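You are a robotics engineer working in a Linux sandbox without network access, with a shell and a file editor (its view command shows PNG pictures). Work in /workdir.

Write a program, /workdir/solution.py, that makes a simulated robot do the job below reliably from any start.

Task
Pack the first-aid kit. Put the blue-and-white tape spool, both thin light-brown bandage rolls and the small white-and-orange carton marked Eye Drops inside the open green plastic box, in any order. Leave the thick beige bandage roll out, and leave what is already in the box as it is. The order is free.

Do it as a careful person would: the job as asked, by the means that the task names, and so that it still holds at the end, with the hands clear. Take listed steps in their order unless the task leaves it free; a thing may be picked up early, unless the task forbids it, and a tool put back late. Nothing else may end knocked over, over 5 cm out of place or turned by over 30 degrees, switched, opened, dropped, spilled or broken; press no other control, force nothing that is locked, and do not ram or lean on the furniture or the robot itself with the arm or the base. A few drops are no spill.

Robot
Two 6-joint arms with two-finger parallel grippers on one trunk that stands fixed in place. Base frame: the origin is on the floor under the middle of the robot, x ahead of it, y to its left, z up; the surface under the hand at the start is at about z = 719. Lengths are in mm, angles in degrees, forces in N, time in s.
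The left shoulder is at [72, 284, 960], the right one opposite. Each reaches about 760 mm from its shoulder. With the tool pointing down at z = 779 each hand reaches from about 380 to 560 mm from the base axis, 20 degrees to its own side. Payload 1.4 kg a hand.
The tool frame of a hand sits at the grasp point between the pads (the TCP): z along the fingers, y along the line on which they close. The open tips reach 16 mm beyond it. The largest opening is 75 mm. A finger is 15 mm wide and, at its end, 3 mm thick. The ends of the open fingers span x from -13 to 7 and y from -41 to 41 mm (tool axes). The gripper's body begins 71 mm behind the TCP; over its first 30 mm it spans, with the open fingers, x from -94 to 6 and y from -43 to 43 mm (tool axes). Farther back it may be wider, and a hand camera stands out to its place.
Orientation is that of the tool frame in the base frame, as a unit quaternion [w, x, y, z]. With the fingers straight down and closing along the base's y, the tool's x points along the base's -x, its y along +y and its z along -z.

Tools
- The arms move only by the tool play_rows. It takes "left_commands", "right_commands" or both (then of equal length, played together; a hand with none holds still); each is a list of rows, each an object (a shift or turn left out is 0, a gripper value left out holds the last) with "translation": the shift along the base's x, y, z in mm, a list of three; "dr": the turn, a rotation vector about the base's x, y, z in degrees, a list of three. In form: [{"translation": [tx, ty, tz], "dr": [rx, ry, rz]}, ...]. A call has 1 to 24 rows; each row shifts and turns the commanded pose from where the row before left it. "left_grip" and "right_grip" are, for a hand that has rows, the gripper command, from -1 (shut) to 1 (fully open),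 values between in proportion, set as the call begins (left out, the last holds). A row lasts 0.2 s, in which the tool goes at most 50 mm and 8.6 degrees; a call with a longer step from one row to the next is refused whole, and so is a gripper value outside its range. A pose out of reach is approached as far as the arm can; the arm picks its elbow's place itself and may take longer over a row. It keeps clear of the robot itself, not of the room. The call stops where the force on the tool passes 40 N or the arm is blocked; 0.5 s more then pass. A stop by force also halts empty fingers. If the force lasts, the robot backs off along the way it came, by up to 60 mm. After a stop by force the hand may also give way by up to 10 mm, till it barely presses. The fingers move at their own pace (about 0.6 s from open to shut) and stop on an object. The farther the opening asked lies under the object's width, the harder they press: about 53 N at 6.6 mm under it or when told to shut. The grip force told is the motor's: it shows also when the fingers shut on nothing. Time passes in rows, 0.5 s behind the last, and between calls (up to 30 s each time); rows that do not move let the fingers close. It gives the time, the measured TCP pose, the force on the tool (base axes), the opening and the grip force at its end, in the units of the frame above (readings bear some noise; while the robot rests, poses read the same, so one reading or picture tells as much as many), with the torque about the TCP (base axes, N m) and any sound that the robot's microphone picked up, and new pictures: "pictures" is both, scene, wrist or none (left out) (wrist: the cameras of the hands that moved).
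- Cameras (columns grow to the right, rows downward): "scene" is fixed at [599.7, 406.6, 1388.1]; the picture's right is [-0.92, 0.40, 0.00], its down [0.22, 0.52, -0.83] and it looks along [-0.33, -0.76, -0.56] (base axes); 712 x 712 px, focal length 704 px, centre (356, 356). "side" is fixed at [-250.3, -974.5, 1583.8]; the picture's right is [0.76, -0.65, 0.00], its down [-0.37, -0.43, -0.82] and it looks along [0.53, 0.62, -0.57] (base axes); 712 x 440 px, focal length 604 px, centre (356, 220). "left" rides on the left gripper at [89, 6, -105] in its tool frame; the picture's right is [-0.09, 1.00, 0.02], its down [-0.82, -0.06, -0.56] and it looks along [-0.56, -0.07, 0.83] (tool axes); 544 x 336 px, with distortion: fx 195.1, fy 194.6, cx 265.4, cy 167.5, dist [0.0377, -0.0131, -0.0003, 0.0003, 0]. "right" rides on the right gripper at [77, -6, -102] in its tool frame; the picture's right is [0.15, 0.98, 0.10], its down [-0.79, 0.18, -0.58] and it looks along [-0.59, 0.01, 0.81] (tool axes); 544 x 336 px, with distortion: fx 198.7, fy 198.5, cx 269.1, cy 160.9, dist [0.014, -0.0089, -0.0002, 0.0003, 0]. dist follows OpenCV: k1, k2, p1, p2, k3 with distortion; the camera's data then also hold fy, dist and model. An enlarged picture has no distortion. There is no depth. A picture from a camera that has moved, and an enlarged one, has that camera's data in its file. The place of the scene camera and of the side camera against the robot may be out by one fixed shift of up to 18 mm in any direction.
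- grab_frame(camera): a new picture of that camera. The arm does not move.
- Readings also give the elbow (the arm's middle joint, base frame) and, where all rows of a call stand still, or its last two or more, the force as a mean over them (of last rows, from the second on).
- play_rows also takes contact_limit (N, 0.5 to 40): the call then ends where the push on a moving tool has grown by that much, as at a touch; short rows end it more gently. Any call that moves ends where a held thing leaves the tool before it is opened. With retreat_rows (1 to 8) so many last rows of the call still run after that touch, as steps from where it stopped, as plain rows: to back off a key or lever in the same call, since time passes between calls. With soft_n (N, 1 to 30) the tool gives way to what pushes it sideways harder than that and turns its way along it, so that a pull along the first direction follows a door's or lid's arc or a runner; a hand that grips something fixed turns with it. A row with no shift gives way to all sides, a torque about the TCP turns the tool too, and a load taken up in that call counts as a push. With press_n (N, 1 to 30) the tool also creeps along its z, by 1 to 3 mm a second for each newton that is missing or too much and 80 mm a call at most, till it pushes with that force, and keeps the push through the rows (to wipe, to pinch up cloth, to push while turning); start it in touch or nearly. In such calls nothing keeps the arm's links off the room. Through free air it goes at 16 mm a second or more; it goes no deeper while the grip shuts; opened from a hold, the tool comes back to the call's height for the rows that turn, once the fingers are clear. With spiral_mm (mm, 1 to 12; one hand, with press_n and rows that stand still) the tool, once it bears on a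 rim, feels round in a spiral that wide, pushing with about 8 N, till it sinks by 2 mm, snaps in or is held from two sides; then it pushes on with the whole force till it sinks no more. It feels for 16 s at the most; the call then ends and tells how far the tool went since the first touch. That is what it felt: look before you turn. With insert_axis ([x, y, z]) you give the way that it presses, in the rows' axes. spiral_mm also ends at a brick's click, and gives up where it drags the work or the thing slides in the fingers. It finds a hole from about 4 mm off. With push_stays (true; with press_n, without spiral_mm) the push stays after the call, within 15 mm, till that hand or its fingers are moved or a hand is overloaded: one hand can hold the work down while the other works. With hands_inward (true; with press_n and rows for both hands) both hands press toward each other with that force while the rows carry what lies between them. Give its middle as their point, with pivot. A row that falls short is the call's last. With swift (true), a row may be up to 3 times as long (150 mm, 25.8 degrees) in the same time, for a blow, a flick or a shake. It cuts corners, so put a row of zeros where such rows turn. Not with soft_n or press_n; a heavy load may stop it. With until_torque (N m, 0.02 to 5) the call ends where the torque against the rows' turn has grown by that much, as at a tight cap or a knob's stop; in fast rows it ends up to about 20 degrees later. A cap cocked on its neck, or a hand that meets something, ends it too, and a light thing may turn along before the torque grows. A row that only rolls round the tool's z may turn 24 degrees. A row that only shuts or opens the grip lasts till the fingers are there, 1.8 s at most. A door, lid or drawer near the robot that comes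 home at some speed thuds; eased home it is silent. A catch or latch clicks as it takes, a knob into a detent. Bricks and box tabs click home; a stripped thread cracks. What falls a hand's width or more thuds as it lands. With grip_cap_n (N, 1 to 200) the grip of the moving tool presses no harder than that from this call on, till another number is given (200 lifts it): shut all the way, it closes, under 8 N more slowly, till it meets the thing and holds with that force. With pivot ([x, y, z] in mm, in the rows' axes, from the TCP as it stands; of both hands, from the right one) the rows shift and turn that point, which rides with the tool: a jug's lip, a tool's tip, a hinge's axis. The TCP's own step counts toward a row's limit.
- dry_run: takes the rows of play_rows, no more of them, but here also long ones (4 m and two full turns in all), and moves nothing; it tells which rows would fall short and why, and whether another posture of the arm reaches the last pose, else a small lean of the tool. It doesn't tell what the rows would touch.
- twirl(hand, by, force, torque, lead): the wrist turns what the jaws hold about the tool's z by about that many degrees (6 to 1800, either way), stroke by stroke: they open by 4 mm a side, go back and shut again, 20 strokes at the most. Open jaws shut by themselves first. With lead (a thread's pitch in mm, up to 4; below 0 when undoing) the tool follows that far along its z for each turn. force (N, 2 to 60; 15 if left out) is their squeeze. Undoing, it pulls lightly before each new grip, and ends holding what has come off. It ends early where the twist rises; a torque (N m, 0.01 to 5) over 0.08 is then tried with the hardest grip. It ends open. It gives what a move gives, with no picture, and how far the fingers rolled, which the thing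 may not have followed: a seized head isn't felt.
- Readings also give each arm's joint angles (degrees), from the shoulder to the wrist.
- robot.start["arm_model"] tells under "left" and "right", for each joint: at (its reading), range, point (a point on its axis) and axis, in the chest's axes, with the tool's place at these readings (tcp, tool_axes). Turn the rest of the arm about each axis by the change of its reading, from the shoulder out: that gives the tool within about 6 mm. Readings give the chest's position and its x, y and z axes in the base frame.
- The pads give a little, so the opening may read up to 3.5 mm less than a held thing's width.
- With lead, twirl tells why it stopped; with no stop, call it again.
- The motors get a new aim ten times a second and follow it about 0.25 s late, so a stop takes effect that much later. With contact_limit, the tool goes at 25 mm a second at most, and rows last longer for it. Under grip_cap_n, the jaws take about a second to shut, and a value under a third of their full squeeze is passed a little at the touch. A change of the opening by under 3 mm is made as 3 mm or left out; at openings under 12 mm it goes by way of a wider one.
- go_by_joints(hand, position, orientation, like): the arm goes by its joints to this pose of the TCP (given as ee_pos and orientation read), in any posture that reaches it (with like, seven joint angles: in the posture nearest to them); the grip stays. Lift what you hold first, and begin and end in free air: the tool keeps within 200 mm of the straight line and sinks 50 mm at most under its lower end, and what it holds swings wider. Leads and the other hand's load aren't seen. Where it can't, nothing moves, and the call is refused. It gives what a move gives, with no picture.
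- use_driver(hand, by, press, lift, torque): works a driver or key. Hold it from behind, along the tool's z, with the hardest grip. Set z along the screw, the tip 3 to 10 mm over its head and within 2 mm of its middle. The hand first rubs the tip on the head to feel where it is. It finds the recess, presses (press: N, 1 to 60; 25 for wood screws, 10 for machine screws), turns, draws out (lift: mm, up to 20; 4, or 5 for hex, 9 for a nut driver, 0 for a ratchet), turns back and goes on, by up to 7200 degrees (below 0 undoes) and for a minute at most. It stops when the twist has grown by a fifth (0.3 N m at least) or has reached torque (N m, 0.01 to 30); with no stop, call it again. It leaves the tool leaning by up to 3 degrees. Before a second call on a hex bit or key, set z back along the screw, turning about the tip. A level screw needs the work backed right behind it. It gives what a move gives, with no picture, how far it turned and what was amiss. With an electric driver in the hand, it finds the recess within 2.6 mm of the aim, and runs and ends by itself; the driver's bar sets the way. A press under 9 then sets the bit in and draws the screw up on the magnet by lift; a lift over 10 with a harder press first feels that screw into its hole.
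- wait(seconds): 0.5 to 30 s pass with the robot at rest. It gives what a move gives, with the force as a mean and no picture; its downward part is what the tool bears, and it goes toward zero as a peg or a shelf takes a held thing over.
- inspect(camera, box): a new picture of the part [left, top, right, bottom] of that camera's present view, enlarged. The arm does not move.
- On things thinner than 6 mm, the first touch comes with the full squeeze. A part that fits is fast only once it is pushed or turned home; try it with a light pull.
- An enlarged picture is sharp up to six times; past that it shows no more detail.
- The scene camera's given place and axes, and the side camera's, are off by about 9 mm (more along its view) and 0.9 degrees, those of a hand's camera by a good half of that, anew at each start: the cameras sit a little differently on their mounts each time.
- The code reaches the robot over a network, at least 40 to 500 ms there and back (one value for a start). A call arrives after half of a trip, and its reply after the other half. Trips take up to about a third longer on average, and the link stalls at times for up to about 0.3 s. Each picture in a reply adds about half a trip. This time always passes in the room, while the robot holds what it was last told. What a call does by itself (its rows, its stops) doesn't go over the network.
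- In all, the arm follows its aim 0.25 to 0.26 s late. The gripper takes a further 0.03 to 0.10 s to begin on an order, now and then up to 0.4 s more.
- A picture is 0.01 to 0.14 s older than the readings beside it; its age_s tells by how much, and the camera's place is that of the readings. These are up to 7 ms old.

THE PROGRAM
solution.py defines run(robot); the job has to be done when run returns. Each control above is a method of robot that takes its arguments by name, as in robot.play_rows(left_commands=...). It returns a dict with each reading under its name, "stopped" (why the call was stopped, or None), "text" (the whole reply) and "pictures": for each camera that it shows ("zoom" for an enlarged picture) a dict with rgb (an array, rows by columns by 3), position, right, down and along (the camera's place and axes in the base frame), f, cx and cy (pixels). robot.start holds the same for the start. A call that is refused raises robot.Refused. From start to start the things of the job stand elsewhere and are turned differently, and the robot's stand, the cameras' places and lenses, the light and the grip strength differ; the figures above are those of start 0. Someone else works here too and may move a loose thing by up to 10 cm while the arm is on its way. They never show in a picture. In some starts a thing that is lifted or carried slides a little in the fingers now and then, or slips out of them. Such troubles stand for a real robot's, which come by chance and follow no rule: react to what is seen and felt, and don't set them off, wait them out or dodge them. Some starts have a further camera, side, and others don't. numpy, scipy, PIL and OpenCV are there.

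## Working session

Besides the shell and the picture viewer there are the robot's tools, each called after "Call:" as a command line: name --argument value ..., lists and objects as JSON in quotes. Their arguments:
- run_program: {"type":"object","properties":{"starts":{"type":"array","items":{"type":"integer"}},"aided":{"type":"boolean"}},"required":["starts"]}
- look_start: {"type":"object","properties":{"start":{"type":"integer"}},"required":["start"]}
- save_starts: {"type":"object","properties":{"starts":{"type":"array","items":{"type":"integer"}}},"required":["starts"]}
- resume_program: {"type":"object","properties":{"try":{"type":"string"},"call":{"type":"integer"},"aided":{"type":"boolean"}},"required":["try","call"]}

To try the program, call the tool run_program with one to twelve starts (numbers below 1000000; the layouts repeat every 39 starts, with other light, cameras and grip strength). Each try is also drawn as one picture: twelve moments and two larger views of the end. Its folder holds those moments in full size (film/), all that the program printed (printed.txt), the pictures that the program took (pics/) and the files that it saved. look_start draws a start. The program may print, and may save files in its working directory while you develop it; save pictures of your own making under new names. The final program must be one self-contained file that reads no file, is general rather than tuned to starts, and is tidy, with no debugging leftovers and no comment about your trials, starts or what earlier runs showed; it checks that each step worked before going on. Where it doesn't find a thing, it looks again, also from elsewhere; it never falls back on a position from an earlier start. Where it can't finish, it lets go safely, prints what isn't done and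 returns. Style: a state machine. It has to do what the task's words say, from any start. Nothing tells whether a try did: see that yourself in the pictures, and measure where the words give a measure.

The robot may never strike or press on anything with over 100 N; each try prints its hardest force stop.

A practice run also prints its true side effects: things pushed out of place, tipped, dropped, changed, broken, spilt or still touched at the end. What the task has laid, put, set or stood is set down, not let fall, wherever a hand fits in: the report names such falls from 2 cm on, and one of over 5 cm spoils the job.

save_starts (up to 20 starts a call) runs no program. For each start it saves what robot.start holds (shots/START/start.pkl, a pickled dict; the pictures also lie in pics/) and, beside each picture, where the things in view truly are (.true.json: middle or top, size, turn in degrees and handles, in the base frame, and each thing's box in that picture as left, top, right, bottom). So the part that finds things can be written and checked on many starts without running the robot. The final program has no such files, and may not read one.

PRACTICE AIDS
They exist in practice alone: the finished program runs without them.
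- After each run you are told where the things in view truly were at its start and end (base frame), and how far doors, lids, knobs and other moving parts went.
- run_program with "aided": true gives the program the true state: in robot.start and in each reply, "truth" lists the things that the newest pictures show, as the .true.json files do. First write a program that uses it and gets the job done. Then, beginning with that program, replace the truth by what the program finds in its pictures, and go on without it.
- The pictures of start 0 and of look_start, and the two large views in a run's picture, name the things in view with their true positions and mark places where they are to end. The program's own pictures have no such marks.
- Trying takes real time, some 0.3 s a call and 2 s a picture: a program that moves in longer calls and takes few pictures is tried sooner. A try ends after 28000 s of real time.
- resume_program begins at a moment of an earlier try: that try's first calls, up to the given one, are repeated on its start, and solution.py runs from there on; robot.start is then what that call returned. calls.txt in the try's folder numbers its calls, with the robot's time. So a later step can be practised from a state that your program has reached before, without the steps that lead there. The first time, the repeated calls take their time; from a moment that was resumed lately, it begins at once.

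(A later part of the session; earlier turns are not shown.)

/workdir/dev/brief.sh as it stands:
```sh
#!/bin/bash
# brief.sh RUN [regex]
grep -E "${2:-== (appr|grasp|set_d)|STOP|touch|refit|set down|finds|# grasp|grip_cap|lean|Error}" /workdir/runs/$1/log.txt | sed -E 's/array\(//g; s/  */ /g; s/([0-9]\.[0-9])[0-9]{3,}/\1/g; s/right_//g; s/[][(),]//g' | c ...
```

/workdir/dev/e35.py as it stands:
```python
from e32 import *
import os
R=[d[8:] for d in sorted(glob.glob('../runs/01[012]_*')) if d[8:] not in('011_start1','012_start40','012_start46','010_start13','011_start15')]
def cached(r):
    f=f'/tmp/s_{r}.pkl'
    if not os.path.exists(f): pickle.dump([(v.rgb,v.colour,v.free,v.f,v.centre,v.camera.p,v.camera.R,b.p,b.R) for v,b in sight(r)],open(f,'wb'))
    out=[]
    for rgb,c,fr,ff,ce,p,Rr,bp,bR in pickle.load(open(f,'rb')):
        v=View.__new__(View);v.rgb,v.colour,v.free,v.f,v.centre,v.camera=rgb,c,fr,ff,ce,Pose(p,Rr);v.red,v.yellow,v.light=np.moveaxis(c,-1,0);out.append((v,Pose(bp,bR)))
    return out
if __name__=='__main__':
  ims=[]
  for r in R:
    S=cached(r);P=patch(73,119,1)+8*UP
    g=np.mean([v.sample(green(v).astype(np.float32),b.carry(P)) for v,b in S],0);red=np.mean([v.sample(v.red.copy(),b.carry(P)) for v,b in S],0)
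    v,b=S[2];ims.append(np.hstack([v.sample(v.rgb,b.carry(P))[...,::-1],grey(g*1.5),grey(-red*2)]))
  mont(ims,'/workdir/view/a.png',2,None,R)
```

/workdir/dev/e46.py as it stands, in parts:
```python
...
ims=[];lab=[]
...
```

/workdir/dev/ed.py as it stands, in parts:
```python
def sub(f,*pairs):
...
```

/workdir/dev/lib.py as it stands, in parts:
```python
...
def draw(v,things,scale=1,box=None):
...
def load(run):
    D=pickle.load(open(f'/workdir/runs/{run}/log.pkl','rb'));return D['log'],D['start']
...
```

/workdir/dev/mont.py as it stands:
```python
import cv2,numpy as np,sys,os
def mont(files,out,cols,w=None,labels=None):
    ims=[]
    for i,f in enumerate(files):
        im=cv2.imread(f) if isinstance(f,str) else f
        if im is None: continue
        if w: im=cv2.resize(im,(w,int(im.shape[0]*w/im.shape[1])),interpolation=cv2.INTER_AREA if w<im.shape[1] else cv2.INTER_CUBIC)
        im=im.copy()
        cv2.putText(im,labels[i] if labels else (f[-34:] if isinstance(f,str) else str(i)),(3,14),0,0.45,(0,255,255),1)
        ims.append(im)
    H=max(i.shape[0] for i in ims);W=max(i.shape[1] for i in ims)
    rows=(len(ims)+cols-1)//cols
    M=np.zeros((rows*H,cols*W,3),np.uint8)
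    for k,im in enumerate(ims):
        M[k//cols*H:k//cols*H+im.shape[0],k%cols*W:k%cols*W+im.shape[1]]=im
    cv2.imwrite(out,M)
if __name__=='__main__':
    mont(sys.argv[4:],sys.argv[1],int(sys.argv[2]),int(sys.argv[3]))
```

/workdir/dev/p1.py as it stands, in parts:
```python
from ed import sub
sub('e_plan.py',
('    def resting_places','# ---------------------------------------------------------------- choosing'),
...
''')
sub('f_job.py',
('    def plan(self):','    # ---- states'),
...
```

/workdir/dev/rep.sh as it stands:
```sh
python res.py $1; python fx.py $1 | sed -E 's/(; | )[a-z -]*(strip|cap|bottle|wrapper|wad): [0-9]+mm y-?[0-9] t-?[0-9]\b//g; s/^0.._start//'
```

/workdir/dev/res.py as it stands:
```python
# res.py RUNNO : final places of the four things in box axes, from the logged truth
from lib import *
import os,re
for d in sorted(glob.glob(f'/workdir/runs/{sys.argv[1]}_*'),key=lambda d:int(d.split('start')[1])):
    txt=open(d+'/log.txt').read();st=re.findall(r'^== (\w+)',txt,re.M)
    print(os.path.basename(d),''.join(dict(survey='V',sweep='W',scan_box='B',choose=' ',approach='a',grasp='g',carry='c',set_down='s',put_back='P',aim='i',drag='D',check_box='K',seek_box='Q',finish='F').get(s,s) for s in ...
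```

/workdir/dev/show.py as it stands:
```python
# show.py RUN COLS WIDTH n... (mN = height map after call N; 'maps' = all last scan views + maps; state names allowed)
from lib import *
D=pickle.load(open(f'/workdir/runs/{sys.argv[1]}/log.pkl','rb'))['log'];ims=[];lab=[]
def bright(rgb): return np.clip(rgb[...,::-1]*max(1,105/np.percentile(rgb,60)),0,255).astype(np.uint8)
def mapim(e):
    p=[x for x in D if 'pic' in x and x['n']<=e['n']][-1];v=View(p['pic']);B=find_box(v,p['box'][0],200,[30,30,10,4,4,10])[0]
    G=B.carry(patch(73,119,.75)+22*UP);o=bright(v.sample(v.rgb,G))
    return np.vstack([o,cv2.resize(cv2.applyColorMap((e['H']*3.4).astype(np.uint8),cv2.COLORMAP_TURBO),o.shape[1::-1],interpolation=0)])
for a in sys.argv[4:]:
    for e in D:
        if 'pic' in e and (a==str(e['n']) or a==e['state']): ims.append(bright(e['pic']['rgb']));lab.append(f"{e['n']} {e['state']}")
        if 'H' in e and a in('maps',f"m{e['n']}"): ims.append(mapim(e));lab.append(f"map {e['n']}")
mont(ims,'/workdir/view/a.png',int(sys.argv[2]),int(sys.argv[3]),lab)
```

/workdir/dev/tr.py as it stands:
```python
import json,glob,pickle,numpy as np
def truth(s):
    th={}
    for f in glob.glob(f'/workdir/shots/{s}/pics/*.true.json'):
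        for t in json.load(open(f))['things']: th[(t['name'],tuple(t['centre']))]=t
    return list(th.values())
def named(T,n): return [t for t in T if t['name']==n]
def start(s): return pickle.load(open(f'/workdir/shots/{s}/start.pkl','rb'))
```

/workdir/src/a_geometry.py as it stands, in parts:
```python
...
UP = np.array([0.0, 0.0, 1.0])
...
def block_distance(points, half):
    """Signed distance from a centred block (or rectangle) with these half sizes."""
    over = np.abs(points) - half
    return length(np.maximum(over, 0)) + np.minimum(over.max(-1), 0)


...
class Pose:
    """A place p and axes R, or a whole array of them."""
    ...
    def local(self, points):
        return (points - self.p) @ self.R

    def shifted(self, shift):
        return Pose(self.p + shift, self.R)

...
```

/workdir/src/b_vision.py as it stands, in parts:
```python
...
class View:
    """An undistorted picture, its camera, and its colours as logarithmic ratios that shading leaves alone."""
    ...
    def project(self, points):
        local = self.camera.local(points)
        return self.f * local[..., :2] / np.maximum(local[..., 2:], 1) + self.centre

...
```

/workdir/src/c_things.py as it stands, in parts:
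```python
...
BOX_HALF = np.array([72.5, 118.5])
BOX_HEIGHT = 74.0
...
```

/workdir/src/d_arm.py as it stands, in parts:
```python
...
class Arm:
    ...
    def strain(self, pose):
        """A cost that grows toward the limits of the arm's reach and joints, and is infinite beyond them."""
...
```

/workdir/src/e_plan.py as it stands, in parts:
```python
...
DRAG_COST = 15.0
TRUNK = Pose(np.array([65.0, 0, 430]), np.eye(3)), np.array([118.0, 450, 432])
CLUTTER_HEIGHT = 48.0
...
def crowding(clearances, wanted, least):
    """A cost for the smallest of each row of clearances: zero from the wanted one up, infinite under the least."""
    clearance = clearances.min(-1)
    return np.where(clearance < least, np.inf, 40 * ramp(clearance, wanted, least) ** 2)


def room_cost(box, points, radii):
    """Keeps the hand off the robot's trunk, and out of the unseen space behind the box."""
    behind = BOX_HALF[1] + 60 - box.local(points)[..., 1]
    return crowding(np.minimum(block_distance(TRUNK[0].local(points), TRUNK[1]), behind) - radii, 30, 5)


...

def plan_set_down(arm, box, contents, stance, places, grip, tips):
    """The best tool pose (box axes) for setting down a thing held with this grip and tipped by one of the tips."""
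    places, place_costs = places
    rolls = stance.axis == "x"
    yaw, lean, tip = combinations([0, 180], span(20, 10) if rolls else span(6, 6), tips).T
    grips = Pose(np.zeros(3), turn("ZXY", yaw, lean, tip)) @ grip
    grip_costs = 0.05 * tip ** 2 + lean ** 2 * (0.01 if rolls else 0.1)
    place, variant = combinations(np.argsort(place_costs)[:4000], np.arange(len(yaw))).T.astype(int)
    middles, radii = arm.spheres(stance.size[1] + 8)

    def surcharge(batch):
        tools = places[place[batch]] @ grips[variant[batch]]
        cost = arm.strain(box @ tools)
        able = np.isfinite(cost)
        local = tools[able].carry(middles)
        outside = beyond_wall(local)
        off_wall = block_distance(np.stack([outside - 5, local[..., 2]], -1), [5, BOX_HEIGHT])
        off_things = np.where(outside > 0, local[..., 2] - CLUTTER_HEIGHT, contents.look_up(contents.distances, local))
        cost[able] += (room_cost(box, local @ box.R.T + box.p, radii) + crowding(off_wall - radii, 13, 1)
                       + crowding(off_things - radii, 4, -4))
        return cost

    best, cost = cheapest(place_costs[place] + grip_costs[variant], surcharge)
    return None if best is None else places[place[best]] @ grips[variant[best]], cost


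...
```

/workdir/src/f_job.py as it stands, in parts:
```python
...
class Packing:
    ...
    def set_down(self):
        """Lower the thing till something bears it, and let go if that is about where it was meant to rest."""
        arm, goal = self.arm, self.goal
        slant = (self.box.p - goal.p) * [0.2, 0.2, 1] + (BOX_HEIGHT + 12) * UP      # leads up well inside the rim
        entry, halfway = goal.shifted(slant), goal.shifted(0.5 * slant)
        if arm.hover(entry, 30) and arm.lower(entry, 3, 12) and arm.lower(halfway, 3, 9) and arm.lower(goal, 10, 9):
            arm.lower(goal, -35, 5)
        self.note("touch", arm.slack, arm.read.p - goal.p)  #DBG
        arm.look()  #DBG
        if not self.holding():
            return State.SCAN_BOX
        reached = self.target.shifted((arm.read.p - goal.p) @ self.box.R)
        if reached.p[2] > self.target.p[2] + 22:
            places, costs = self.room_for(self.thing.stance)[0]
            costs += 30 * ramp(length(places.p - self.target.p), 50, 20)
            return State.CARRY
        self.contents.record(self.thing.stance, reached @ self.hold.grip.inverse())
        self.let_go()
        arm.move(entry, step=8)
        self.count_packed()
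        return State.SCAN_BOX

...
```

```bash
cd /workdir/dev; bash rep.sh 022; python pe.py 022 | tail -8; bash brief.sh 022_start124 '==|# ' 160 | grep -v 'choose\|pitch costs\|lean' | head -120
```

```text
022_start124 VKB aigcsB aaia V aachange_arms a a W aigcsB aigcsB a a aigcscscsB V F 
022_start125 VKB aaigcsB aaigcsB aigcsB aigcsB a a V F 
022_start126 VKB aigcsB aigcsB aigcsB aigcsB V F 
022_start127 VKB aigcsB aaigcsB aaigcsB aaigcsB V F 
022_start128 VKB aigcsB aiaaigcsB aigcsB aigcsB V F 
022_start129 VKB aigcsB aigcsB aigcsB aigcsB V F 
022_start130 VKB aigcsB aigcsB aigcsB aigcsB V F 
022_start131 VKB aigcsB aigcsB aigcsB aigcsB V F 
022_start132 VKB aigcsB aigcsB aaigcsB aaiD aiD aiD aigcKcsB V F 
022_start133 VKB aigcsB aaigcsB aigcsB aigcsB V F 
022_start135 VKB aigcsB aigcsB aigcsB aigcKcsB V F 
022_start136 VKB aigcsB aigcsB aigcsB aigcsB V F 
124 band(24,54,21)y70t2 band(38,-20,18)y97t11 eye (1,-25,40)y16t34 tape(-22,22,46)y54t4 | medicine spoon: 3mm y2 t3; empty foil wrapper: 5mm y-11 t4
125 band(-27,18,46)y111t1 band(30,42,20)y67t1 eye (18,-28,24)y93t0 tape(2,-80,41)y124t4 | first-aid box: 4mm y-1 t0
126 band(-34,22,46)y101t0 band(20,65,21)y130t3 eye (21,-13,25)y88t0 tape(4,-88,41)y104t5 |
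127 band(-24,9,46)y100t1 band(29,65,19)y73t0 eye (15,-25,24)y93t0 tape(3,-90,40)y163t6 | first-aid box: 4mm y-1 t0; medicine spoon: 4mm y-2 t0
128 band(-22,8,46)y99t1 band(27,67,20)y72t0 eye (18,-27,24)y103t0 tape(3,-86,41)y121t4 |
129 band(-24,8,46)y100t1 band(22,69,20)y62t0 eye (15,-29,24)y91t0 tape(4,-90,40)y22t6 |
130 band(-25,10,46)y101t0 band(27,67,20)y71t0 eye (12,-29,24)y88t0 tape(4,-76,41)y98t5 | 
131 band(-31,10,46)y102t2 band(19,68,19)y72t0 eye (11,-17,24)y91t1 tape(3,-90,40)y51t6 |
132 band(-26,7,45)y102t1 band(14,72,19)y141t0 eye (16,-18,24)y89t0 tape(0,-90,40)y128t6 |
133 band(-21,13,45)y100t1 band(25,69,19)y71t0 eye (23,-31,24)y98t0 tape(7,-89,41)y56t2 |
135 band(-28,-3,46)y101t1 band(11,66,19)y130t2 eye (14,-15,24)y91t0 tape(5,-90,40)y68t5 | first-aid box: 4mm y0 t0; medicine spoon: 5mm y-1 t0
136 band(-25,11,46)y100t1 band(27,66,19)y72t0 eye (18,-33,24)y91t0 tape(6,-86,41)y35t2 | first-aid box: 6mm y0 t0; medicine spoon: 6mm y0 t0
start131 b(24,60,y70 l0 t0) e(10,-0,-1,y2) T(5,0,2) | e(16,-15,y90 l0 t0) e(1,6,0,y0) T(-1,-0,10) | b(-32,15,y100 l10 t0) e(-5,2,-4,y2) T(5,-0,-6) | t(4,-80,y90 l0 t12) e(-7,7,-3) T(3,-1,-3)
start132 b(20,65,y140 l-20 t0) e(9,1,-0,y2) T(4,-1,5) | e(16,-15,y90 l0 t0) e(-1,1,0,y0) T(4,-0,4) | b(-32,15,y100 l20 t-0) e(-10,1,-5,y2) T(4,-0,-4) | t(4,-80,y90 l0 t12) e(-5,9,-3) T(5,1,-3)
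start133 b(24,60,y70 l0 t0) e(5,-8,-1,y1) T(3,-1,3) | e(20,-30,y100 l-6 t0) e(-2,-1,0,y-3) T(3,-1,1) | b(-28,20,y100 l0 t0) e(-10,-2,-2,y-1) T(3,0,-2) | t(4,-80,y90 l0 t12) e(-9,3,-2) T(2,-0,-5)
start135 b(16,65,y130 l-20 t0) e(7,3,-2,y2) T(2,-1,6) | e(16,-15,y90 l0 t0) e(1,2,-3,y1) T(3,0,1) | b(-32,5,y100 l10 t0) e(-10,2,-4,y0) T(3,1,-4) | t(4,-80,y90 l0 t12) e(-9,5,-3) T(3,-1,-5)
start136 b(28,60,y70 l0 t-12) e(5,-3,-1,y2) T(3,-1,6) | e(12,-30,y90 l0 t0) e(-6,-4,-0,y0) T(4,1,-6) | b(-32,15,y100 l10 t0) e(-7,-5,-1,y-1) T(6,0,-6) | t(4,-80,y90 l0 t12) e(-6,1,-5) T(5,0,-13)
b 24 median [-3.3 -1.8 -2.2  4.1 -0.3  0.2] mad [ 9.6  4.1  2.2  1.6  0.7  5.3]
e 12 median [-1.9 -0.7  0.0  3.2 -0.1  3.5] mad [ 3.1  3.6  0.0  1.2  0.6  3.4]
t 12 median [-6.3  4.2 -2.5  5.1 -0.6 -3.5] mad [ 2.0  3.3  0.7  1.8  1.0  1.7]
== survey 
 # leads 'eye-' 0.91 309.4 -17.7 733.9 'band' 0.87  472.5 -229.0 732.9 'band' 0.91  524.6 -128.2 733.0 'tape' 1.1  654.4 -229.4 731.9 'eye-' 0.39  778.1 -266.3 
== check_box 
 # sight 0.88  16.6 -17.5 6.1 -1.7 -1.2 3.1
== scan_box 
 # sight 0.98  -0.8 -11.6 -8.7 -1.4 -1.9 0.2
 # sight 0.89  -1.2 -11.0 -3.1 -3.4 -1.7 0.1
 # sight 0.89  0.0 -4.9 -5.5  0.1 -3.2 0.5
 # gain 0.0
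== approach bandage roll
 # grasp 17 28.0 45.0  529.8 -145.0 743.8 137.0 -22.0 -28.0 342.0
 # finds 'b' 0.88  537.3 -134.8 732.6 47.0
 # grasp 17 28.0 45.0  532.9 -139.4 739.1 138.0 -23.0 -29.0 348.0
== aim bandage roll
 # refine 0.88 0.0 5.5 3.8  0.0 0.6 -0.5
 # grasp 17 28.0 45.0  528.9 -135.6 743.0 137.0 -22.0 -28.0 344.0
== grasp bandage roll
 # at grasp  0.3 0.3 -0.1
== carry bandage roll
 # set down 3.39 24.0 60.0 26.0 70.0 0.0 0.0 144.0 37.0 41.0 446.0
 # refit 0.93 -6.3 -4.8 6.8 0.5 1.4 0.7
== set_down bandage roll
 # touch 5.98  6.6 -1.9 -5.2
== scan_box bandage roll
 # sight 0.97 -1.2 -4.0 -1.4  0.3 0.6 -0.1
 # sight 0.88 -0.7 -4.0 2.2 -1.7 0.2 -0.2
 # sight 0.86 -0.4 2.2 2.0  1.3 -0.9 0.1
 # gain 3195.0
== approach eye-drop carton
 # grasp 29 76 31.0 5.0 317.0 -31.6 747.9 171.0 3.0 6.0 359.0
 # finds 'e' 0.98 305.3 -12.8 737.5 38.0
 # grasp 29 83 31.0 5.0 303.3 -14.4 747.3 171.0 4.0 9.0 363.0
== approach eye-drop carton
 # grasp 29 103 31.0 5.0 303.3 -14.4 747.3 171.0 4.0 9.0 363.0
 # finds 'e' 0.98 304.2 -12.0 737.9 39.0
 # grasp 29 103 31.0 5.0 302.2 -13.6 747.7 171.0 4.0 8.0 363.0
== aim eye-drop carton
 # refine 0.0 0.0 0.0 0.0 0.0 0.0 0.0
== approach eye-drop carton
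 # grasp 29 163 31.0 5.0 302.2 -13.6 747.7 171.0 4.0 8.0 363.0
 # finds 
== survey eye-drop carton
 # leads 'eye-' 0.93 229.0 -67.2 734.1 'band' 0.92  473.9 -242.3 733.2 'tape' 1.1  655.6 -243.1 732.2 'eye-' 0.5  791.1 -366.6 734.2 'eye-' 0.36  643.9 -164.7 7
== approach eye-drop carton
 # grasp 69 126 31.0 -20.0 229.8 -67.4 744.3 195.0 -5.0 6.0 372.0
 # finds 'e' 0.99 215.9 -46.6 730.8 40.0
 # grasp 118 31.0 -22.0 215.7 -45.2 748.9 201.0 5.0 20.0 402.0
== approach eye-drop carton
 # grasp 116 31.0 -22.0 215.7 -45.2 748.9 201.0 5.0 20.0 402.0
 # finds 'e' 0.98 209.9 -48.4 734.3 40.0
 # grasp None
== change_arms eye-drop carton
== approach eye-drop carton
 # grasp 141 167 31.0 -17.1 24.6 -0.0  784.6 -372.5 757.1 116.0 14.0 -91.0 512.0
 # finds 
== approach eye-drop carton
 # grasp 31 96 31.0 40.0  639.4 -160.7 741.3 153.0 37.0 51.0 492.0
 # finds 
== sweep eye-drop carton
== approach bandage roll
 # grasp 19 28.0 5.0  471.6 -243.8 743.0 169.0 4.0 -36.0 386.0
 # finds 'b' 0.96  475.0 -233.5 740.5 48.0
 # grasp 17 28.0 5.0  472.8 -235.0 750.3 169.0 4.0 -38.0 388.0
== aim bandage roll
 # refine 0.93  0.7 -1.6 -2.4  0.0 0.5 -0.6
 # grasp 16 28.0 5.0  474.5 -235.5 747.9 169.0 4.0 -37.0 389.0
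== grasp bandage roll
 # at grasp 1.8 0.6 0.4
== carry bandage roll
 # set down 2.38  28.0 -20.0 26.4 110.0 -10.0 0.0 174.0 14.0 12.0 501.0
 # refit 0.95 12.3 -5.2 0.9 0.5 0.9 0.5
== set_down bandage roll
 # touch -0.72  1.7 -2.5 5.1
== scan_box bandage roll
 # sight 0.95  0.1 -3.8 -2.3  0.3 0.4 -0.0
 # sight 0.93  0.1 -4.2 0.4 -1.7 0.4 -0.2
 # sight 0.86 0.5 1.8 0.3  1.4 -1.1 0.2
 # gain 1818.0
== approach tape spool
 # grasp 29 39.0 35.0  651.6 -239.1 739.8 153.0 30.0 47.0 493.0
 # finds 't' 1.0  656.7 -235.6 727.9 2.0
 # grasp 29 39.0 35.0  652.8 -231.5 735.4 154.0 31.0 48.0 497.0
== aim tape spool
 # refine 1.0  5.0 -4.9 6.9 -0.2 0.8 -0.0
 # grasp 30 39.0 35.0  657.9 -236.5 742.2 152.0 29.0 43.0 495.0
== grasp tape spool
 # at grasp -0.2 -0.3 -0.3
== carry tape spool
 # set down 0.0 -28.0 25.0 46.0 160.0 0.0 0.0 149.0 -20.0 -38.0 456.0
 # refit 1.0  8.8 -7.6 2.8 -0.5 -0.0 0.1
== set_down tape spool
 # touch 4.17  6.8 -0.6 -3.5
== scan_box tape spool
 # sight 0.96 -0.2 -4.6 -3.8  0.2 0.8 -0.1
 # sight 0.89  0.3 -4.0 -0.1 -1.4 0.3 -0.3
 # sight 0.87  1.1 1.9 -0.1  1.5 -0.9 0.2
 # gain 1926.0
== approach bandage roll
 # grasp 18 28.0 0.0  453.2 -216.0 742.0 176.0 3.0 -35.0 402.0
 # finds 
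== approach tape spool
 # grasp 31 39.0 25.0  638.8 -212.1 733.2 154.0 15.0 28.0 496.0
 # finds 
== approach eye-drop carton
 # grasp 78 31.0 -20.0 218.5 -50.6 741.8 195.0 -6.0 8.0 378.0
 # finds 'e' 1.0 217.4 -48.2 734.2 40.0
 # grasp 77 31.0 -20.0 218.2 -48.4 744.4 195.0 -6.0 9.0 379.0
== aim eye-drop carton
 # refine 0.95  1.1 -3.3 -0.1  0.1 -0.3 0.3
 # grasp 69 31.0 -20.0 221.1 -50.2 744.3 195.0 -6.0 8.0 380.0
== grasp eye-drop carton
 # at grasp -0.2 -0.2 1.0
== carry eye-drop carton
 # set down 21.94  12.0 -80.0 48.0 180.0 6.0 -12.0 186.0 5.0 -49.0 500.0
 # refit 1.0 12.7 1.8 -3.9  1.2 0.8 -0.1
== set_down eye-drop carton
 # touch 6.33 -15.0 -9.3 45.3
== carry eye-drop carton
 # set down 51.94  12.0 -80.0 48.0 180.0 6.0 -12.0 186.0 5.0 -49.0 500.0
 # refit 0.98 10.0 7.0 -9.2 0.1 0.9 0.9
```

```bash
cd /workdir/dev; awk '/set down 21.94/{f=1} f' ../runs/022_start124/log.txt | sed -E 's/array\(//g; s/  */ /g; s/([0-9]\.[0-9])[0-9]{3,}/\1/g; s/right_//g; s/[][(),]//g; s/ r t=[0-9.]+//' | cut -c1-110 | head -62; N=$(awk '/set down 21.94/{f=1} f' ../runs/022_start124/log.txt | grep picture | awk '{print $1}' | head -9); python show.py 022_start124 3 500 $N
```

```text
 # set down 21.94  12.0 -80.0 48.0 180.0 6.0 -12.0 186.0 5.0 -49.0 500.0
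 224 n=13 p=209.5 -69.1 860.4 lag= 11.4 13.6 -118.6 F= 2.2 2.3 -2.0 o=31.3 g=10.1 
 225 n=24 p= 528.3 -313.5 864.4 lag=-320.3 241.3 1.0 F=-14.8 -1.1 -2.6 o=31.3 g=10.2 
 226 n=3 p= 536.0 -326.9 861.5 lag=-21.2 6.6 3.9 F= 5.6 1.6 -0.3 o=31.3 g=10.5 
 227 picture right
 # refit 1.0 12.7 1.8 -3.9  1.2 0.8 -0.1
 cpu 0.09
== set_down eye-drop carton
 228 n=4 p= 534.4 -335.6 855.6 lag=-13.9 1.6 9.8 F=-11.8 0.0 -3.0 o=31.3 g=10.5 
 229 n=4 p= 526.8 -336.2 849.5 lag=-3.9 -4.6 9.9 F= 6.4 0.7 -1.4 o=31.3 g=10.3 right hand out of reach approac
 230 n=4 p= 523.8 -338.0 847.7 lag=3.0 1.8 1.8 F= 6.7 0.6 -1.1 o=31.3 g=10.5 
 231 n=4 p= 516.5 -341.2 854.4 lag=9.5 1.3 0.5 F=-7.0 0.7 -2.5 o=31.3 g=10.7 
 232 n=5 p= 513.9 -340.8 857.2 lag= 5.3 -1.3 2.9 F= 6.2 0.9 -1.5 o=31.3 g=10.1 
 233 n=8 p= 512.4 -340.9 849.9 lag= 1.8 -1.0 15.8 F=0.0 0.5 0.0 o=31.3 g=10.5 
 234 n=6 p= 509.0 -341.2 841.0 lag= 8.2 -0.8 2.5 F=0.7 0.2 0.8 o=31.3 g=10.3 
 235 n=7 p= 511.8 -341.2 832.7 lag= 6.8 -0.8 3.0 F=-6.6 0.9 0.1 o=31.3 g=10.8 
 236 n=7 p= 517.9 -341.0 823.1 lag= 6.5 -0.7 3.4 F=-2.1 0.8 -0.7 o=31.3 g=10.5 
 237 n=6 p= 518.4 -340.6 822.4 lag=11.9 -0.8 -5.4 F=-0.8 0.0 3.1 o=31.3 g=10.4 
 238 n=4 p= 519.7 -340.9 820.9 lag= 12.9 -0.4 -12.7 F=-3.6 0.7 5.9 o=31.3 g=10.2 
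 # touch 6.33 -15.0 -9.3 45.3
 239 picture right
 cpu 0.07
== carry eye-drop carton
 # set down 51.94  12.0 -80.0 48.0 180.0 6.0 -12.0 186.0 5.0 -49.0 500.0
 240 n=8 p= 515.2 -340.7 855.7 lag= 19.0 -0.6 -58.7 F= 4.6 0.0 -2.4 o=31.3 g=10.4 
 241 n=3 p= 506.8 -335.6 859.6 lag=13.4 -5.8 5.8 F= 3.6 -0.3 -1.9 o=31.3 g=10.4 
 242 picture right
 # refit 0.98 10.0 7.0 -9.2 0.1 0.9 0.9
 cpu 0.08
== set_down eye-drop carton
 243 n=4 p= 519.6 -336.3 863.3 lag=0.9 2.3 2.1 F=-4.6 -0.8 -0.5 o=31.3 g=10.7 
 244 n=4 p= 513.9 -336.2 859.7 lag= 9.7 0.6 -0.3 F=-10.2 -1.0 -3.0 o=31.3 g=10.2 
 245 n=5 p= 507.5 -335.8 860.6 lag=7.5 0.3 4.9 F= 2.1 -1.2 -3.5 o=31.3 g=10.9 
 246 n=6 p= 507.8 -335.7 864.7 lag=2.9 0.3 6.1 F= 5.8 -0.4 -1.5 o=31.3 g=10.4 
 247 n=5 p= 504.2 -335.9 869.6 lag=5.2 0.2 6.2 F= 4.2 0.1 -2.0 o=31.3 g=10.0 
 248 n=8 p= 506.9 -336.9 863.4 lag=-0.2 0.8 18.0 F=-1.5 -0.4 0.2 o=31.3 g=10.0 
 249 n=6 p= 503.5 -336.6 856.4 lag=8.5 0.5 3.0 F=-2.3 -1.3 1.1 o=31.3 g=10.7 
 250 n=7 p= 503.2 -336.5 847.1 lag=10.1 1.0 5.0 F=-3.2 -1.1 0.5 o=31.3 g=10.6 
 251 n=7 p= 510.6 -336.5 838.4 lag=7.9 1.5 5.1 F=-0.4 -0.4 0.6 o=31.3 g=10.6 
 252 n=7 p= 513.1 -336.2 830.8 lag=12.6 1.6 3.3 F=-6.4 -0.7 0.2 o=31.3 g=10.8 
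 253 n=6 p= 516.4 -335.9 822.1 lag=12.0 1.8 3.6 F=3.0 0.2 1.0 o=31.3 g=10.5 
 254 n=6 p= 516.6 -335.9 821.3 lag=14.0 2.1 -4.3 F= 1.6 -0.1 3.3 o=31.3 g=11.0 
 255 n=4 p= 517.6 -335.8 820.2 lag= 13.8 2.0 -10.8 F=0.8 1.1 4.9 o=31.3 g=9.8 
 # touch 4.04 -14.0 -11.0 50.4
 256 picture right
 cpu 0.08
== carry eye-drop carton
 # set down 65.79 -28.0 -20.0 48.0 10.0 0.0 -6.0 172.0 -11.0 106.0 470.0
 257 n=8 p= 503.2 -336.1 856.1 lag= 29.7 2.4 -57.0 F= 0.5 0.0 -2.5 o=31.3 g=10.2 
 258 n=24 p= 520.8 -311.7 857.9 lag= -1.4 -22.5 7.5 F=-3.1 0.5 -1.3 o=31.3 g=10.3 
 259 n=17 p= 579.4 -341.1 858.0 lag=-40.2 29.9 7.4 F=-2.2 1.2 -1.6 o=31.3 g=10.6 
 260 picture right
 # refit 0.98  0.7 -0.2 -3.8 -0.1 -0.5 0.8
 cpu 0.09
== set_down eye-drop carton
 261 n=4 p= 563.5 -344.2 851.9 lag=33.2 2.8 13.5 F= 9.9 -3.5 -1.3 o=31.3 g=10.3 
 262 n=5 p= 577.5 -344.7 867.7 lag= 2.7 1.7 -8.3 F=-4.2 1.0 0.2 o=31.3 g=10.6 
 263 n=7 p= 581.9 -345.4 839.1 lag=11.7 3.5 23.8 F=-3.4 1.0 1.2 o=31.3 g=10.5 
 264 n=5 p= 585.2 -344.8 826.0 lag=14.6 3.5 9.1 F=-6.4 0.9 1.1 o=31.3 g=10.4 
 265 n=5 p= 590.8 -345.2 815.5 lag=13.2 4.6 7.9 F= 5.0 -2.4 0.2 o=31.3 g=10.4 
 266 n=3 p= 593.3 -345.7 812.1 lag=14.2 4.9 -0.3 F=-0.9 0.0 1.4 o=31.3 g=10.6 
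 267 n=3 p= 592.0 -345.4 809.1 lag=16.0 4.3 -3.0 F=0.2 0.6 1.2 o=31.3 g=10.7 
```

View /workdir/view/a.png

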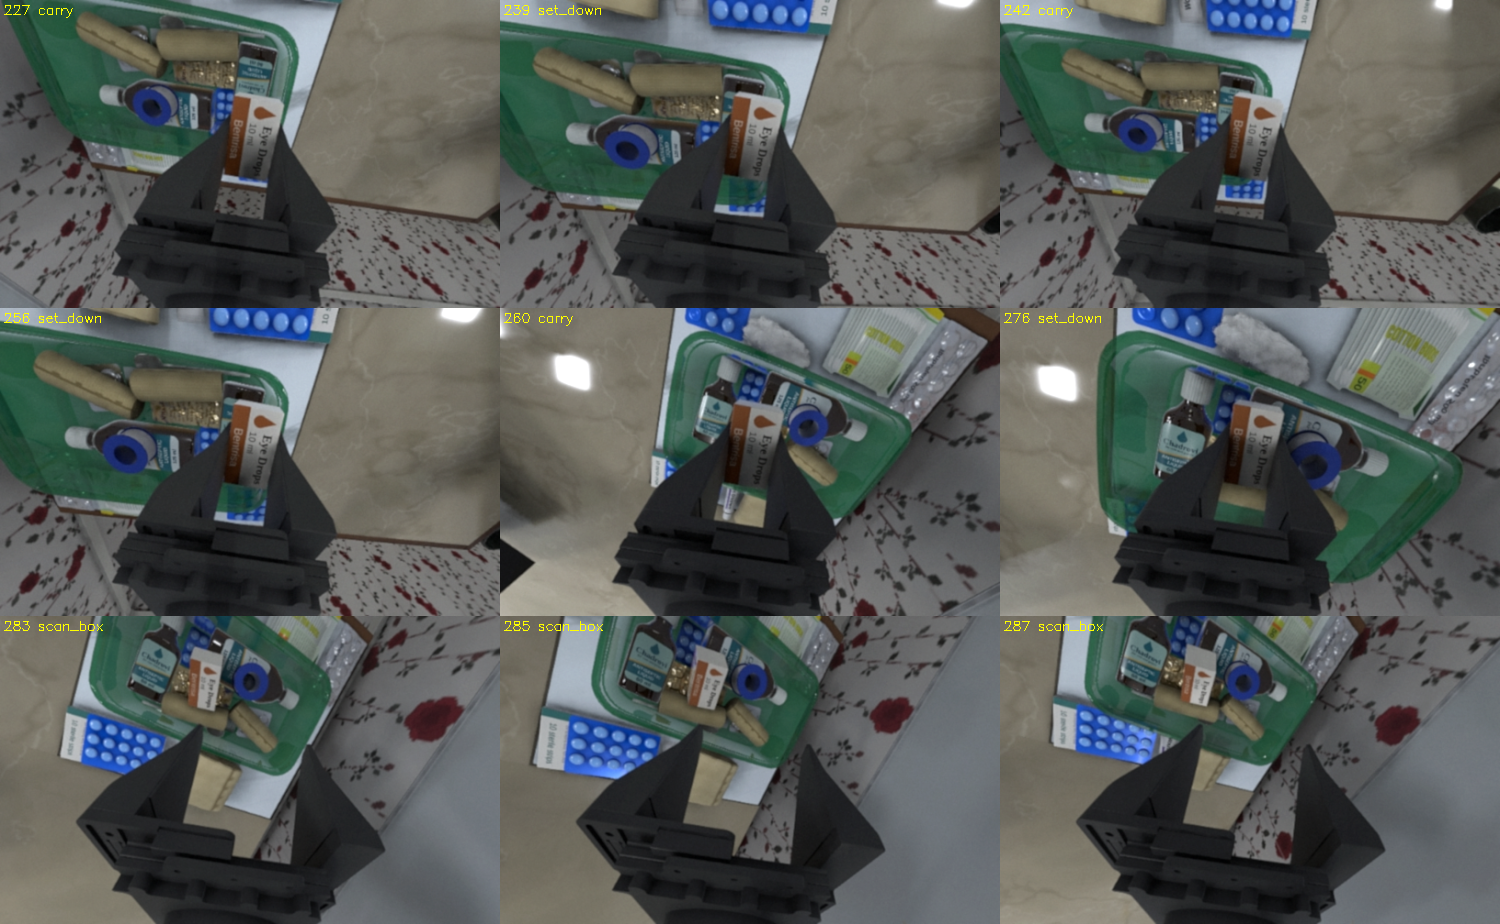

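```bash
cd /workdir/dev; cat e46.sh; cat e46.py; python - <<'E'
from ed import sub
sub('e_plan.py','''def plan_set_down(arm''','''def slant_from(target):
    """The way (box axes) that leads up from a tool pose in the box to the height of the rim, and well inside it."""
    return (BOX_HEIGHT + 12) * UP - target.p * [0.2, 0.2, 1]


def plan_set_down(arm''',
'''        cost = arm.strain(box @ tools)
        able''','''        cost = np.maximum(arm.strain(box @ tools), arm.strain(box @ tools.shifted(slant_from(tools))))
        able''',
'''    behind = BOX_HALF[1] + 60 - box.local(points)[..., 1]
    return crowding(np.minimum(block_distance(TRUNK[0].local(points), TRUNK[1]), behind) - radii, 30, 5)
''','''    off_trunk = block_distance(points - TRUNK_MIDDLE, TRUNK_HALF)
    off_unseen = BOX_HALF[1] + 60 - box.local(points)[..., 1]
    return 2 * crowding(off_trunk - radii, 30, -5) + crowding(off_unseen - radii, 30, 5)
''',
'''TRUNK = Pose(np.array([65.0, 0, 430]), np.eye(3)), np.array([118.0, 450, 432])''',
'''TRUNK_MIDDLE, TRUNK_HALF = np.array([65.0, 0, 430]), np.array([118.0, 450, 432])''')
sub('f_job.py','''        slant = (self.box.p - goal.p) * [0.2, 0.2, 1] + (BOX_HEIGHT + 12) * UP      # leads up well inside the rim
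''','''        slant = self.box.R @ slant_from(self.target)
''')
E
grep -n "picture\|== " ../runs/022_start124/log.txt | sed -n '/survey eye/,/sweep/p' | head -12;  ls ../runs/022_start124/film
```

```text
O=b python e46.py 4 '015_*' '013_start2' > /tmp/a.txt & O=c python e46.py 4 '016_start[57]*' '014_start15' > /tmp/b.txt; wait; cat /tmp/a.txt /tmp/b.txt | sed 's/ l-\?0 / /g; s/ t-\?0 / /g; s/01._start//'
python -c "
import cv2,numpy as np;cv2.imwrite('../view/a.png',np.vstack([cv2.imread('../view/b.png'),cv2.imread('../view/c.png')]))"
# offline: plan the placements on logged maps, draw them over the tippy map
from e45 import *
import os
ims=[];lab=[]
for r in sum([runs(p) for p in sys.argv[2:]],[]):
    S=cached(r);C=Contents(S);C.changed=lambda a,b:C.ground<-1;T,B=boxtruth(r);D,S0=load(r)
    J=Packing(type('R',(),dict(start=S0)));J.note=lambda *a:0;J.box=B;J.contents=C;print(r,end=': ');t0=time.time()
    P=patch(73,119,1)+8*UP;v,b=S[2];im=np.clip(v.sample(v.rgb,b.carry(P))[...,::-1]*(100/np.median(v.rgb)),0,255).astype(np.uint8)
    im[...,2]=np.maximum(im[...,2],cv2.resize(grey(C.tippy*2),im.shape[1::-1])[...,0])
    for k,i in [(ROLL,-1),(CARTON,0),(ROLL,0),(SPOOL,0)][:int(sys.argv[1])]:
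        for t in named(T,TN[k.name])[i:][:1]:
            J.thing=Thing(k,k.stances[0],Pose(np.array(t['centre']),turn('Z',ang(t)[0])));J.hold=None;J.neighbours=[];J.room={}
            if not J.plan() or not J.hold.grip: print(k.name,'NO GRASP',end=' | ');continue
            St=J.thing.stance;tool,c2=plan_set_down(J.arm,J.box,C,St,J.room_for(St)[0],J.hold.grip,span(30,6))
            if not tool: print('NO PLACE',end=' | ');continue
            o=tool@J.hold.grip.inverse();C.record(St,o);C.update(None);e=Rotation.from_matrix(o.R).as_euler('ZXY',True)
            cv2.polylines(im,[cv2.convexHull((o.carry(St.body())[:,1::-1]+[119,73]).astype(np.int32))],True,(0,255,255))
            for y in(-1,1):cv2.circle(im,tuple((tool.carry(np.array([0,y*(St.size[1]/2+6),16.]))[1::-1]+[119,73]).astype(int)),2,(255,0,0),-1)
            print(f"{k.name[0]}{St.size[1]:.0f} p{180-to_rotvec(J.hold.grip.R)[1]%360:.0f} c{J.hold.cost-.6*St.size[1]-c2:.0f}+{c2:.0f} ({o.p[0]:.0f},{o.p[1]:.0f},{o.p[2]:.0f},y{e[0]%180:.0f}) l{e[1]:.0f} t{e[2]:.0f}",end=' | ')
    print(f'{time.time()-t0:.0f}s');ims.append(im);lab.append(r)
mont(ims,'/workdir/view/'+os.environ.get('O','a')+'.png',6,None,lab)
139:== survey eye-drop carton
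141:  75 picture scene
142:  76 picture side
145:== choose eye-drop carton
147:== approach eye-drop carton
150:  78 picture right
154:== approach eye-drop carton
157:  80 picture right
161:== change_arms eye-drop carton
163:== choose eye-drop carton
165:== approach eye-drop carton
170:  84 picture right
00_0s.png
01_32s.png
02_62s.png
03_93s.png
04_119s.png
05_160s.png
06_192s.png
07_242s.png
08_301s.png
09_401s.png
10_496s.png
11_578s.png
```

```bash
cd /workdir/dev; cat e45.py | head -30; (O=b python e46.py 4 '022_start12*' > /tmp/a.txt & O=c python e46.py 4 '022_start13*' > /tmp/b.txt; wait; cat /tmp/a.txt /tmp/b.txt | sed 's/ l-\?0 / /g; s/ t-\?0 / /g; s/0.._start//')
```

```text
# tippy maps with the true spoon and wrapper drawn
from e35 import cached
from lib import *
from fx import *
def runs(pat): return [d[14:] for d in sorted(glob.glob(f'/workdir/runs/{pat}'))]
def boxtruth(r):
    D,S=load(r);E=[e for e in [S]+D if e.get('truth')];T=merge(E[:5]);return T,boxpose(T)
if __name__=='__main__':
  ims=[];lab=[]
  for r in sum([runs(p) for p in sys.argv[1:]],[]):
    S=cached(r);C=Contents(S);P=patch(73,119,1)+8*UP;T,B=boxtruth(r)
    row=[np.clip(v.sample(v.rgb,b.carry(P))[...,::-1]*(100/np.median(v.rgb)),0,255).astype(np.uint8) for v,b in S]
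    t=cv2.resize(grey(C.tippy*2),row[0].shape[1::-1])
    for w in named(T,'empty foil wrapper'): cv2.polylines(t,[(B.local(np.array(w['corners']))[:,1::-1]+[119,73]).astype(np.int32)],True,(0,255,255))
    for w in named(T,'medicine spoon'): cv2.circle(t,tuple((B.local(np.array(w['centre']))[1::-1]+[119,73]).astype(int)),2,(0,0,255),-1)
    ims.append(np.hstack(row+[t]));lab.append(r)
  mont(ims,'/workdir/view/a.png',2,None,lab)
124: b28 p40 c-1+3 (24,60,26,y70) | e31 p12 c-1+14 (16,-25,24,y90) | b28 p30 c-4+0 (-28,15,47,y100) | t39 p38 c9+8 (4,-80,46,y90) t12 | 9s
125: b28 p42 c-6+23 (24,60,24,y60) l10 | e31 p30 c-2+21 (20,-20,24,y90) l-6 | b28 p30 c-4+7 (-28,10,47,y100) l10 | t39 p45 c20+19 (4,-80,43,y90) t18 | 9s
126: b28 p30 c-1+16 (16,65,19,y130) l-20 | e31 p30 c-2+15 (20,-10,24,y90) l-6 | b28 p30 c-4+2 (-32,15,50,y100) l10 | t39 p45 c34+15 (4,-80,43,y90) t12 | 11s
127: b28 p40 c-1+11 (12,65,21,y90) | e31 p35 c-2+13 (12,-30,24,y90) | b28 p35 c-4+2 (-28,15,47,y100) | t39 p48 c23+25 (4,-80,43,y90) t18 | 8s
128: b28 p35 c-2+4 (24,60,23,y70) | e31 p35 c-2+15 (12,-30,27,y90) | b28 p30 c-4+0 (-28,15,50,y100) | t39 p38 c10+11 (4,-80,43,y90) t12 | 11s
129: b28 p40 c-2+14 (24,60,26,y60) l10 | e31 p35 c-1+13 (12,-30,24,y90) | b28 p30 c-4+1 (-28,15,47,y100) l10 | t39 p45 c20+19 (4,-80,43,y90) t18 | 10s
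130: b28 p45 c-1+16 (20,60,23,y70) l10 | e31 p20 c-2+8 (12,-30,24,y90) t-6 | b28 p30 c-4+2 (-28,15,47,y100) l10 | t39 p48 c61+25 (16,-80,43,y90) l-6 t18 | 10s
131: b28 p42 c-0+1 (24,60,20,y70) | e31 p20 c-2+15 (16,-15,24,y90) | b28 p30 c-4+2 (-32,15,50,y100) l10 | t39 p45 c22+24 (4,-80,43,y90) t18 | 9s
132: b28 p35 c-1+33 (16,65,19,y130) l-20 | e31 p30 c-2+9 (16,-15,24,y90) | b28 p30 c-4+10 (-32,15,50,y100) l20 | tape spool NO GRASP | 14s
133: b28 p40 c-1+2 (24,60,20,y70) | e31 p15 c-2+17 (20,-25,24,y100) l-6 | b28 p30 c-4+1 (-28,20,47,y100) | t39 p42 c24+15 (-0,-80,43,y90) t12 | 11s
135: b28 p30 c-1+12 (16,65,22,y130) l-20 | e31 p25 c-2+7 (16,-15,27,y90) | b28 p30 c-4+3 (-32,5,50,y100) l10 | t39 p42 c13+16 (4,-80,43,y90) t12 | 10s
136: b28 p40 c-1+13 (28,60,20,y70) | e31 p35 c-2+13 (12,-30,24,y90) | b28 p30 c-4+0 (-28,15,47,y100) | t39 p45 c16+75 (-8,80,31,y90) t6 | 15s
```

```bash
cd /workdir/dev; python show.py 022_start124 3 560 75 76 80
```

```text
(no output)
```

View /workdir/view/a.png

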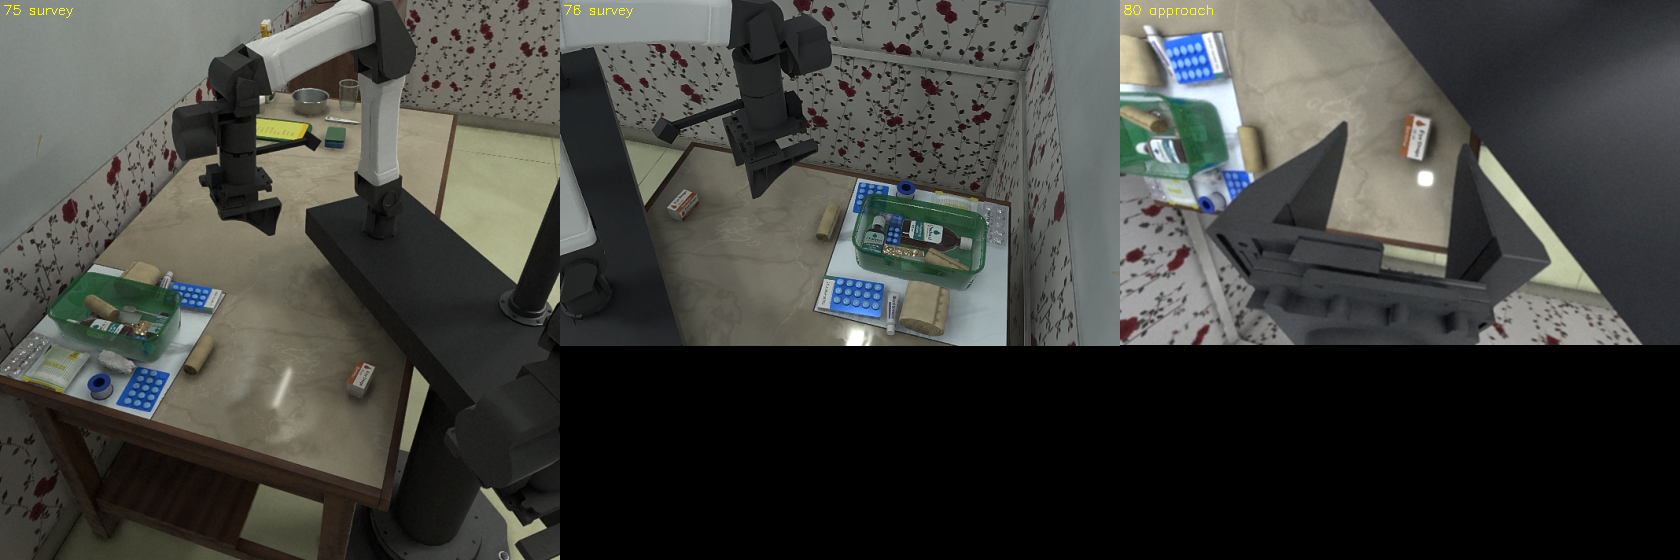

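```bash
cd /workdir/dev; cat > e72.py <<'E'
from lib import *
D,S=load('022_start124');ims=[]
for e in D:
    if e.get('n') in(75,76) and 'pic' in e:
        v=View(e['pic']);im=draw(v,[],1)
        for z,c in((862,(0,255,255)),(790,(0,0,255))):
            P=np.array([[183,-450,z],[183,450,z],[-53,450,z],[-53,-450,z]],float);cv2.polylines(im,[v.project(P).astype(np.int32)],True,c)
        ims.append(im[200:640,330:712] if e['n']==75 else im[:,:382])
cv2.imwrite('../view/a.png',np.hstack(ims))
E
python e72.py; sed 's/^from e45 import \*/from e45 import *\nimport lib; lib.slant_from=lambda t:0*t.p/' e46.py > e46b.py; python e46b.py 4 022_start136 022_start125 022_start127 022_start130 | cut -d'|' -f1,4
```

```text
022_start136: b28 p40 c-1+13 (28,60,20,y70) l0 t0 | t39 p45 c16+75 (-8,80,31,y90) l0 t6 
022_start125: b28 p42 c-6+23 (24,60,24,y60) l10 t0 | t39 p45 c20+19 (4,-80,43,y90) l0 t18 
022_start127: b28 p40 c-1+11 (12,65,21,y90) l0 t0 | t39 p48 c23+25 (4,-80,43,y90) l0 t18 
022_start130: b28 p45 c-1+16 (20,60,23,y70) l10 t0 | t39 p48 c61+25 (16,-80,43,y90) l-6 t18 
```

View /workdir/view/a.png

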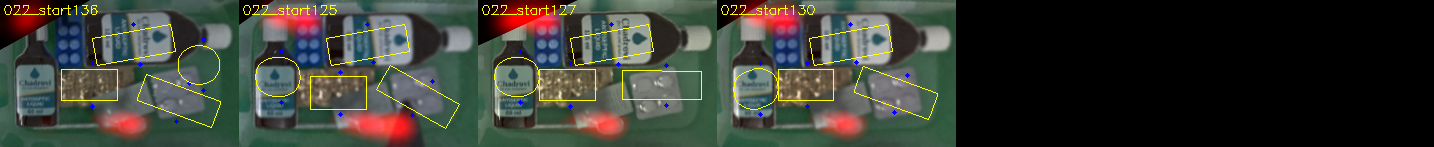

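```bash
cd /workdir/dev; python e72.py
```

```text
(no output)
```

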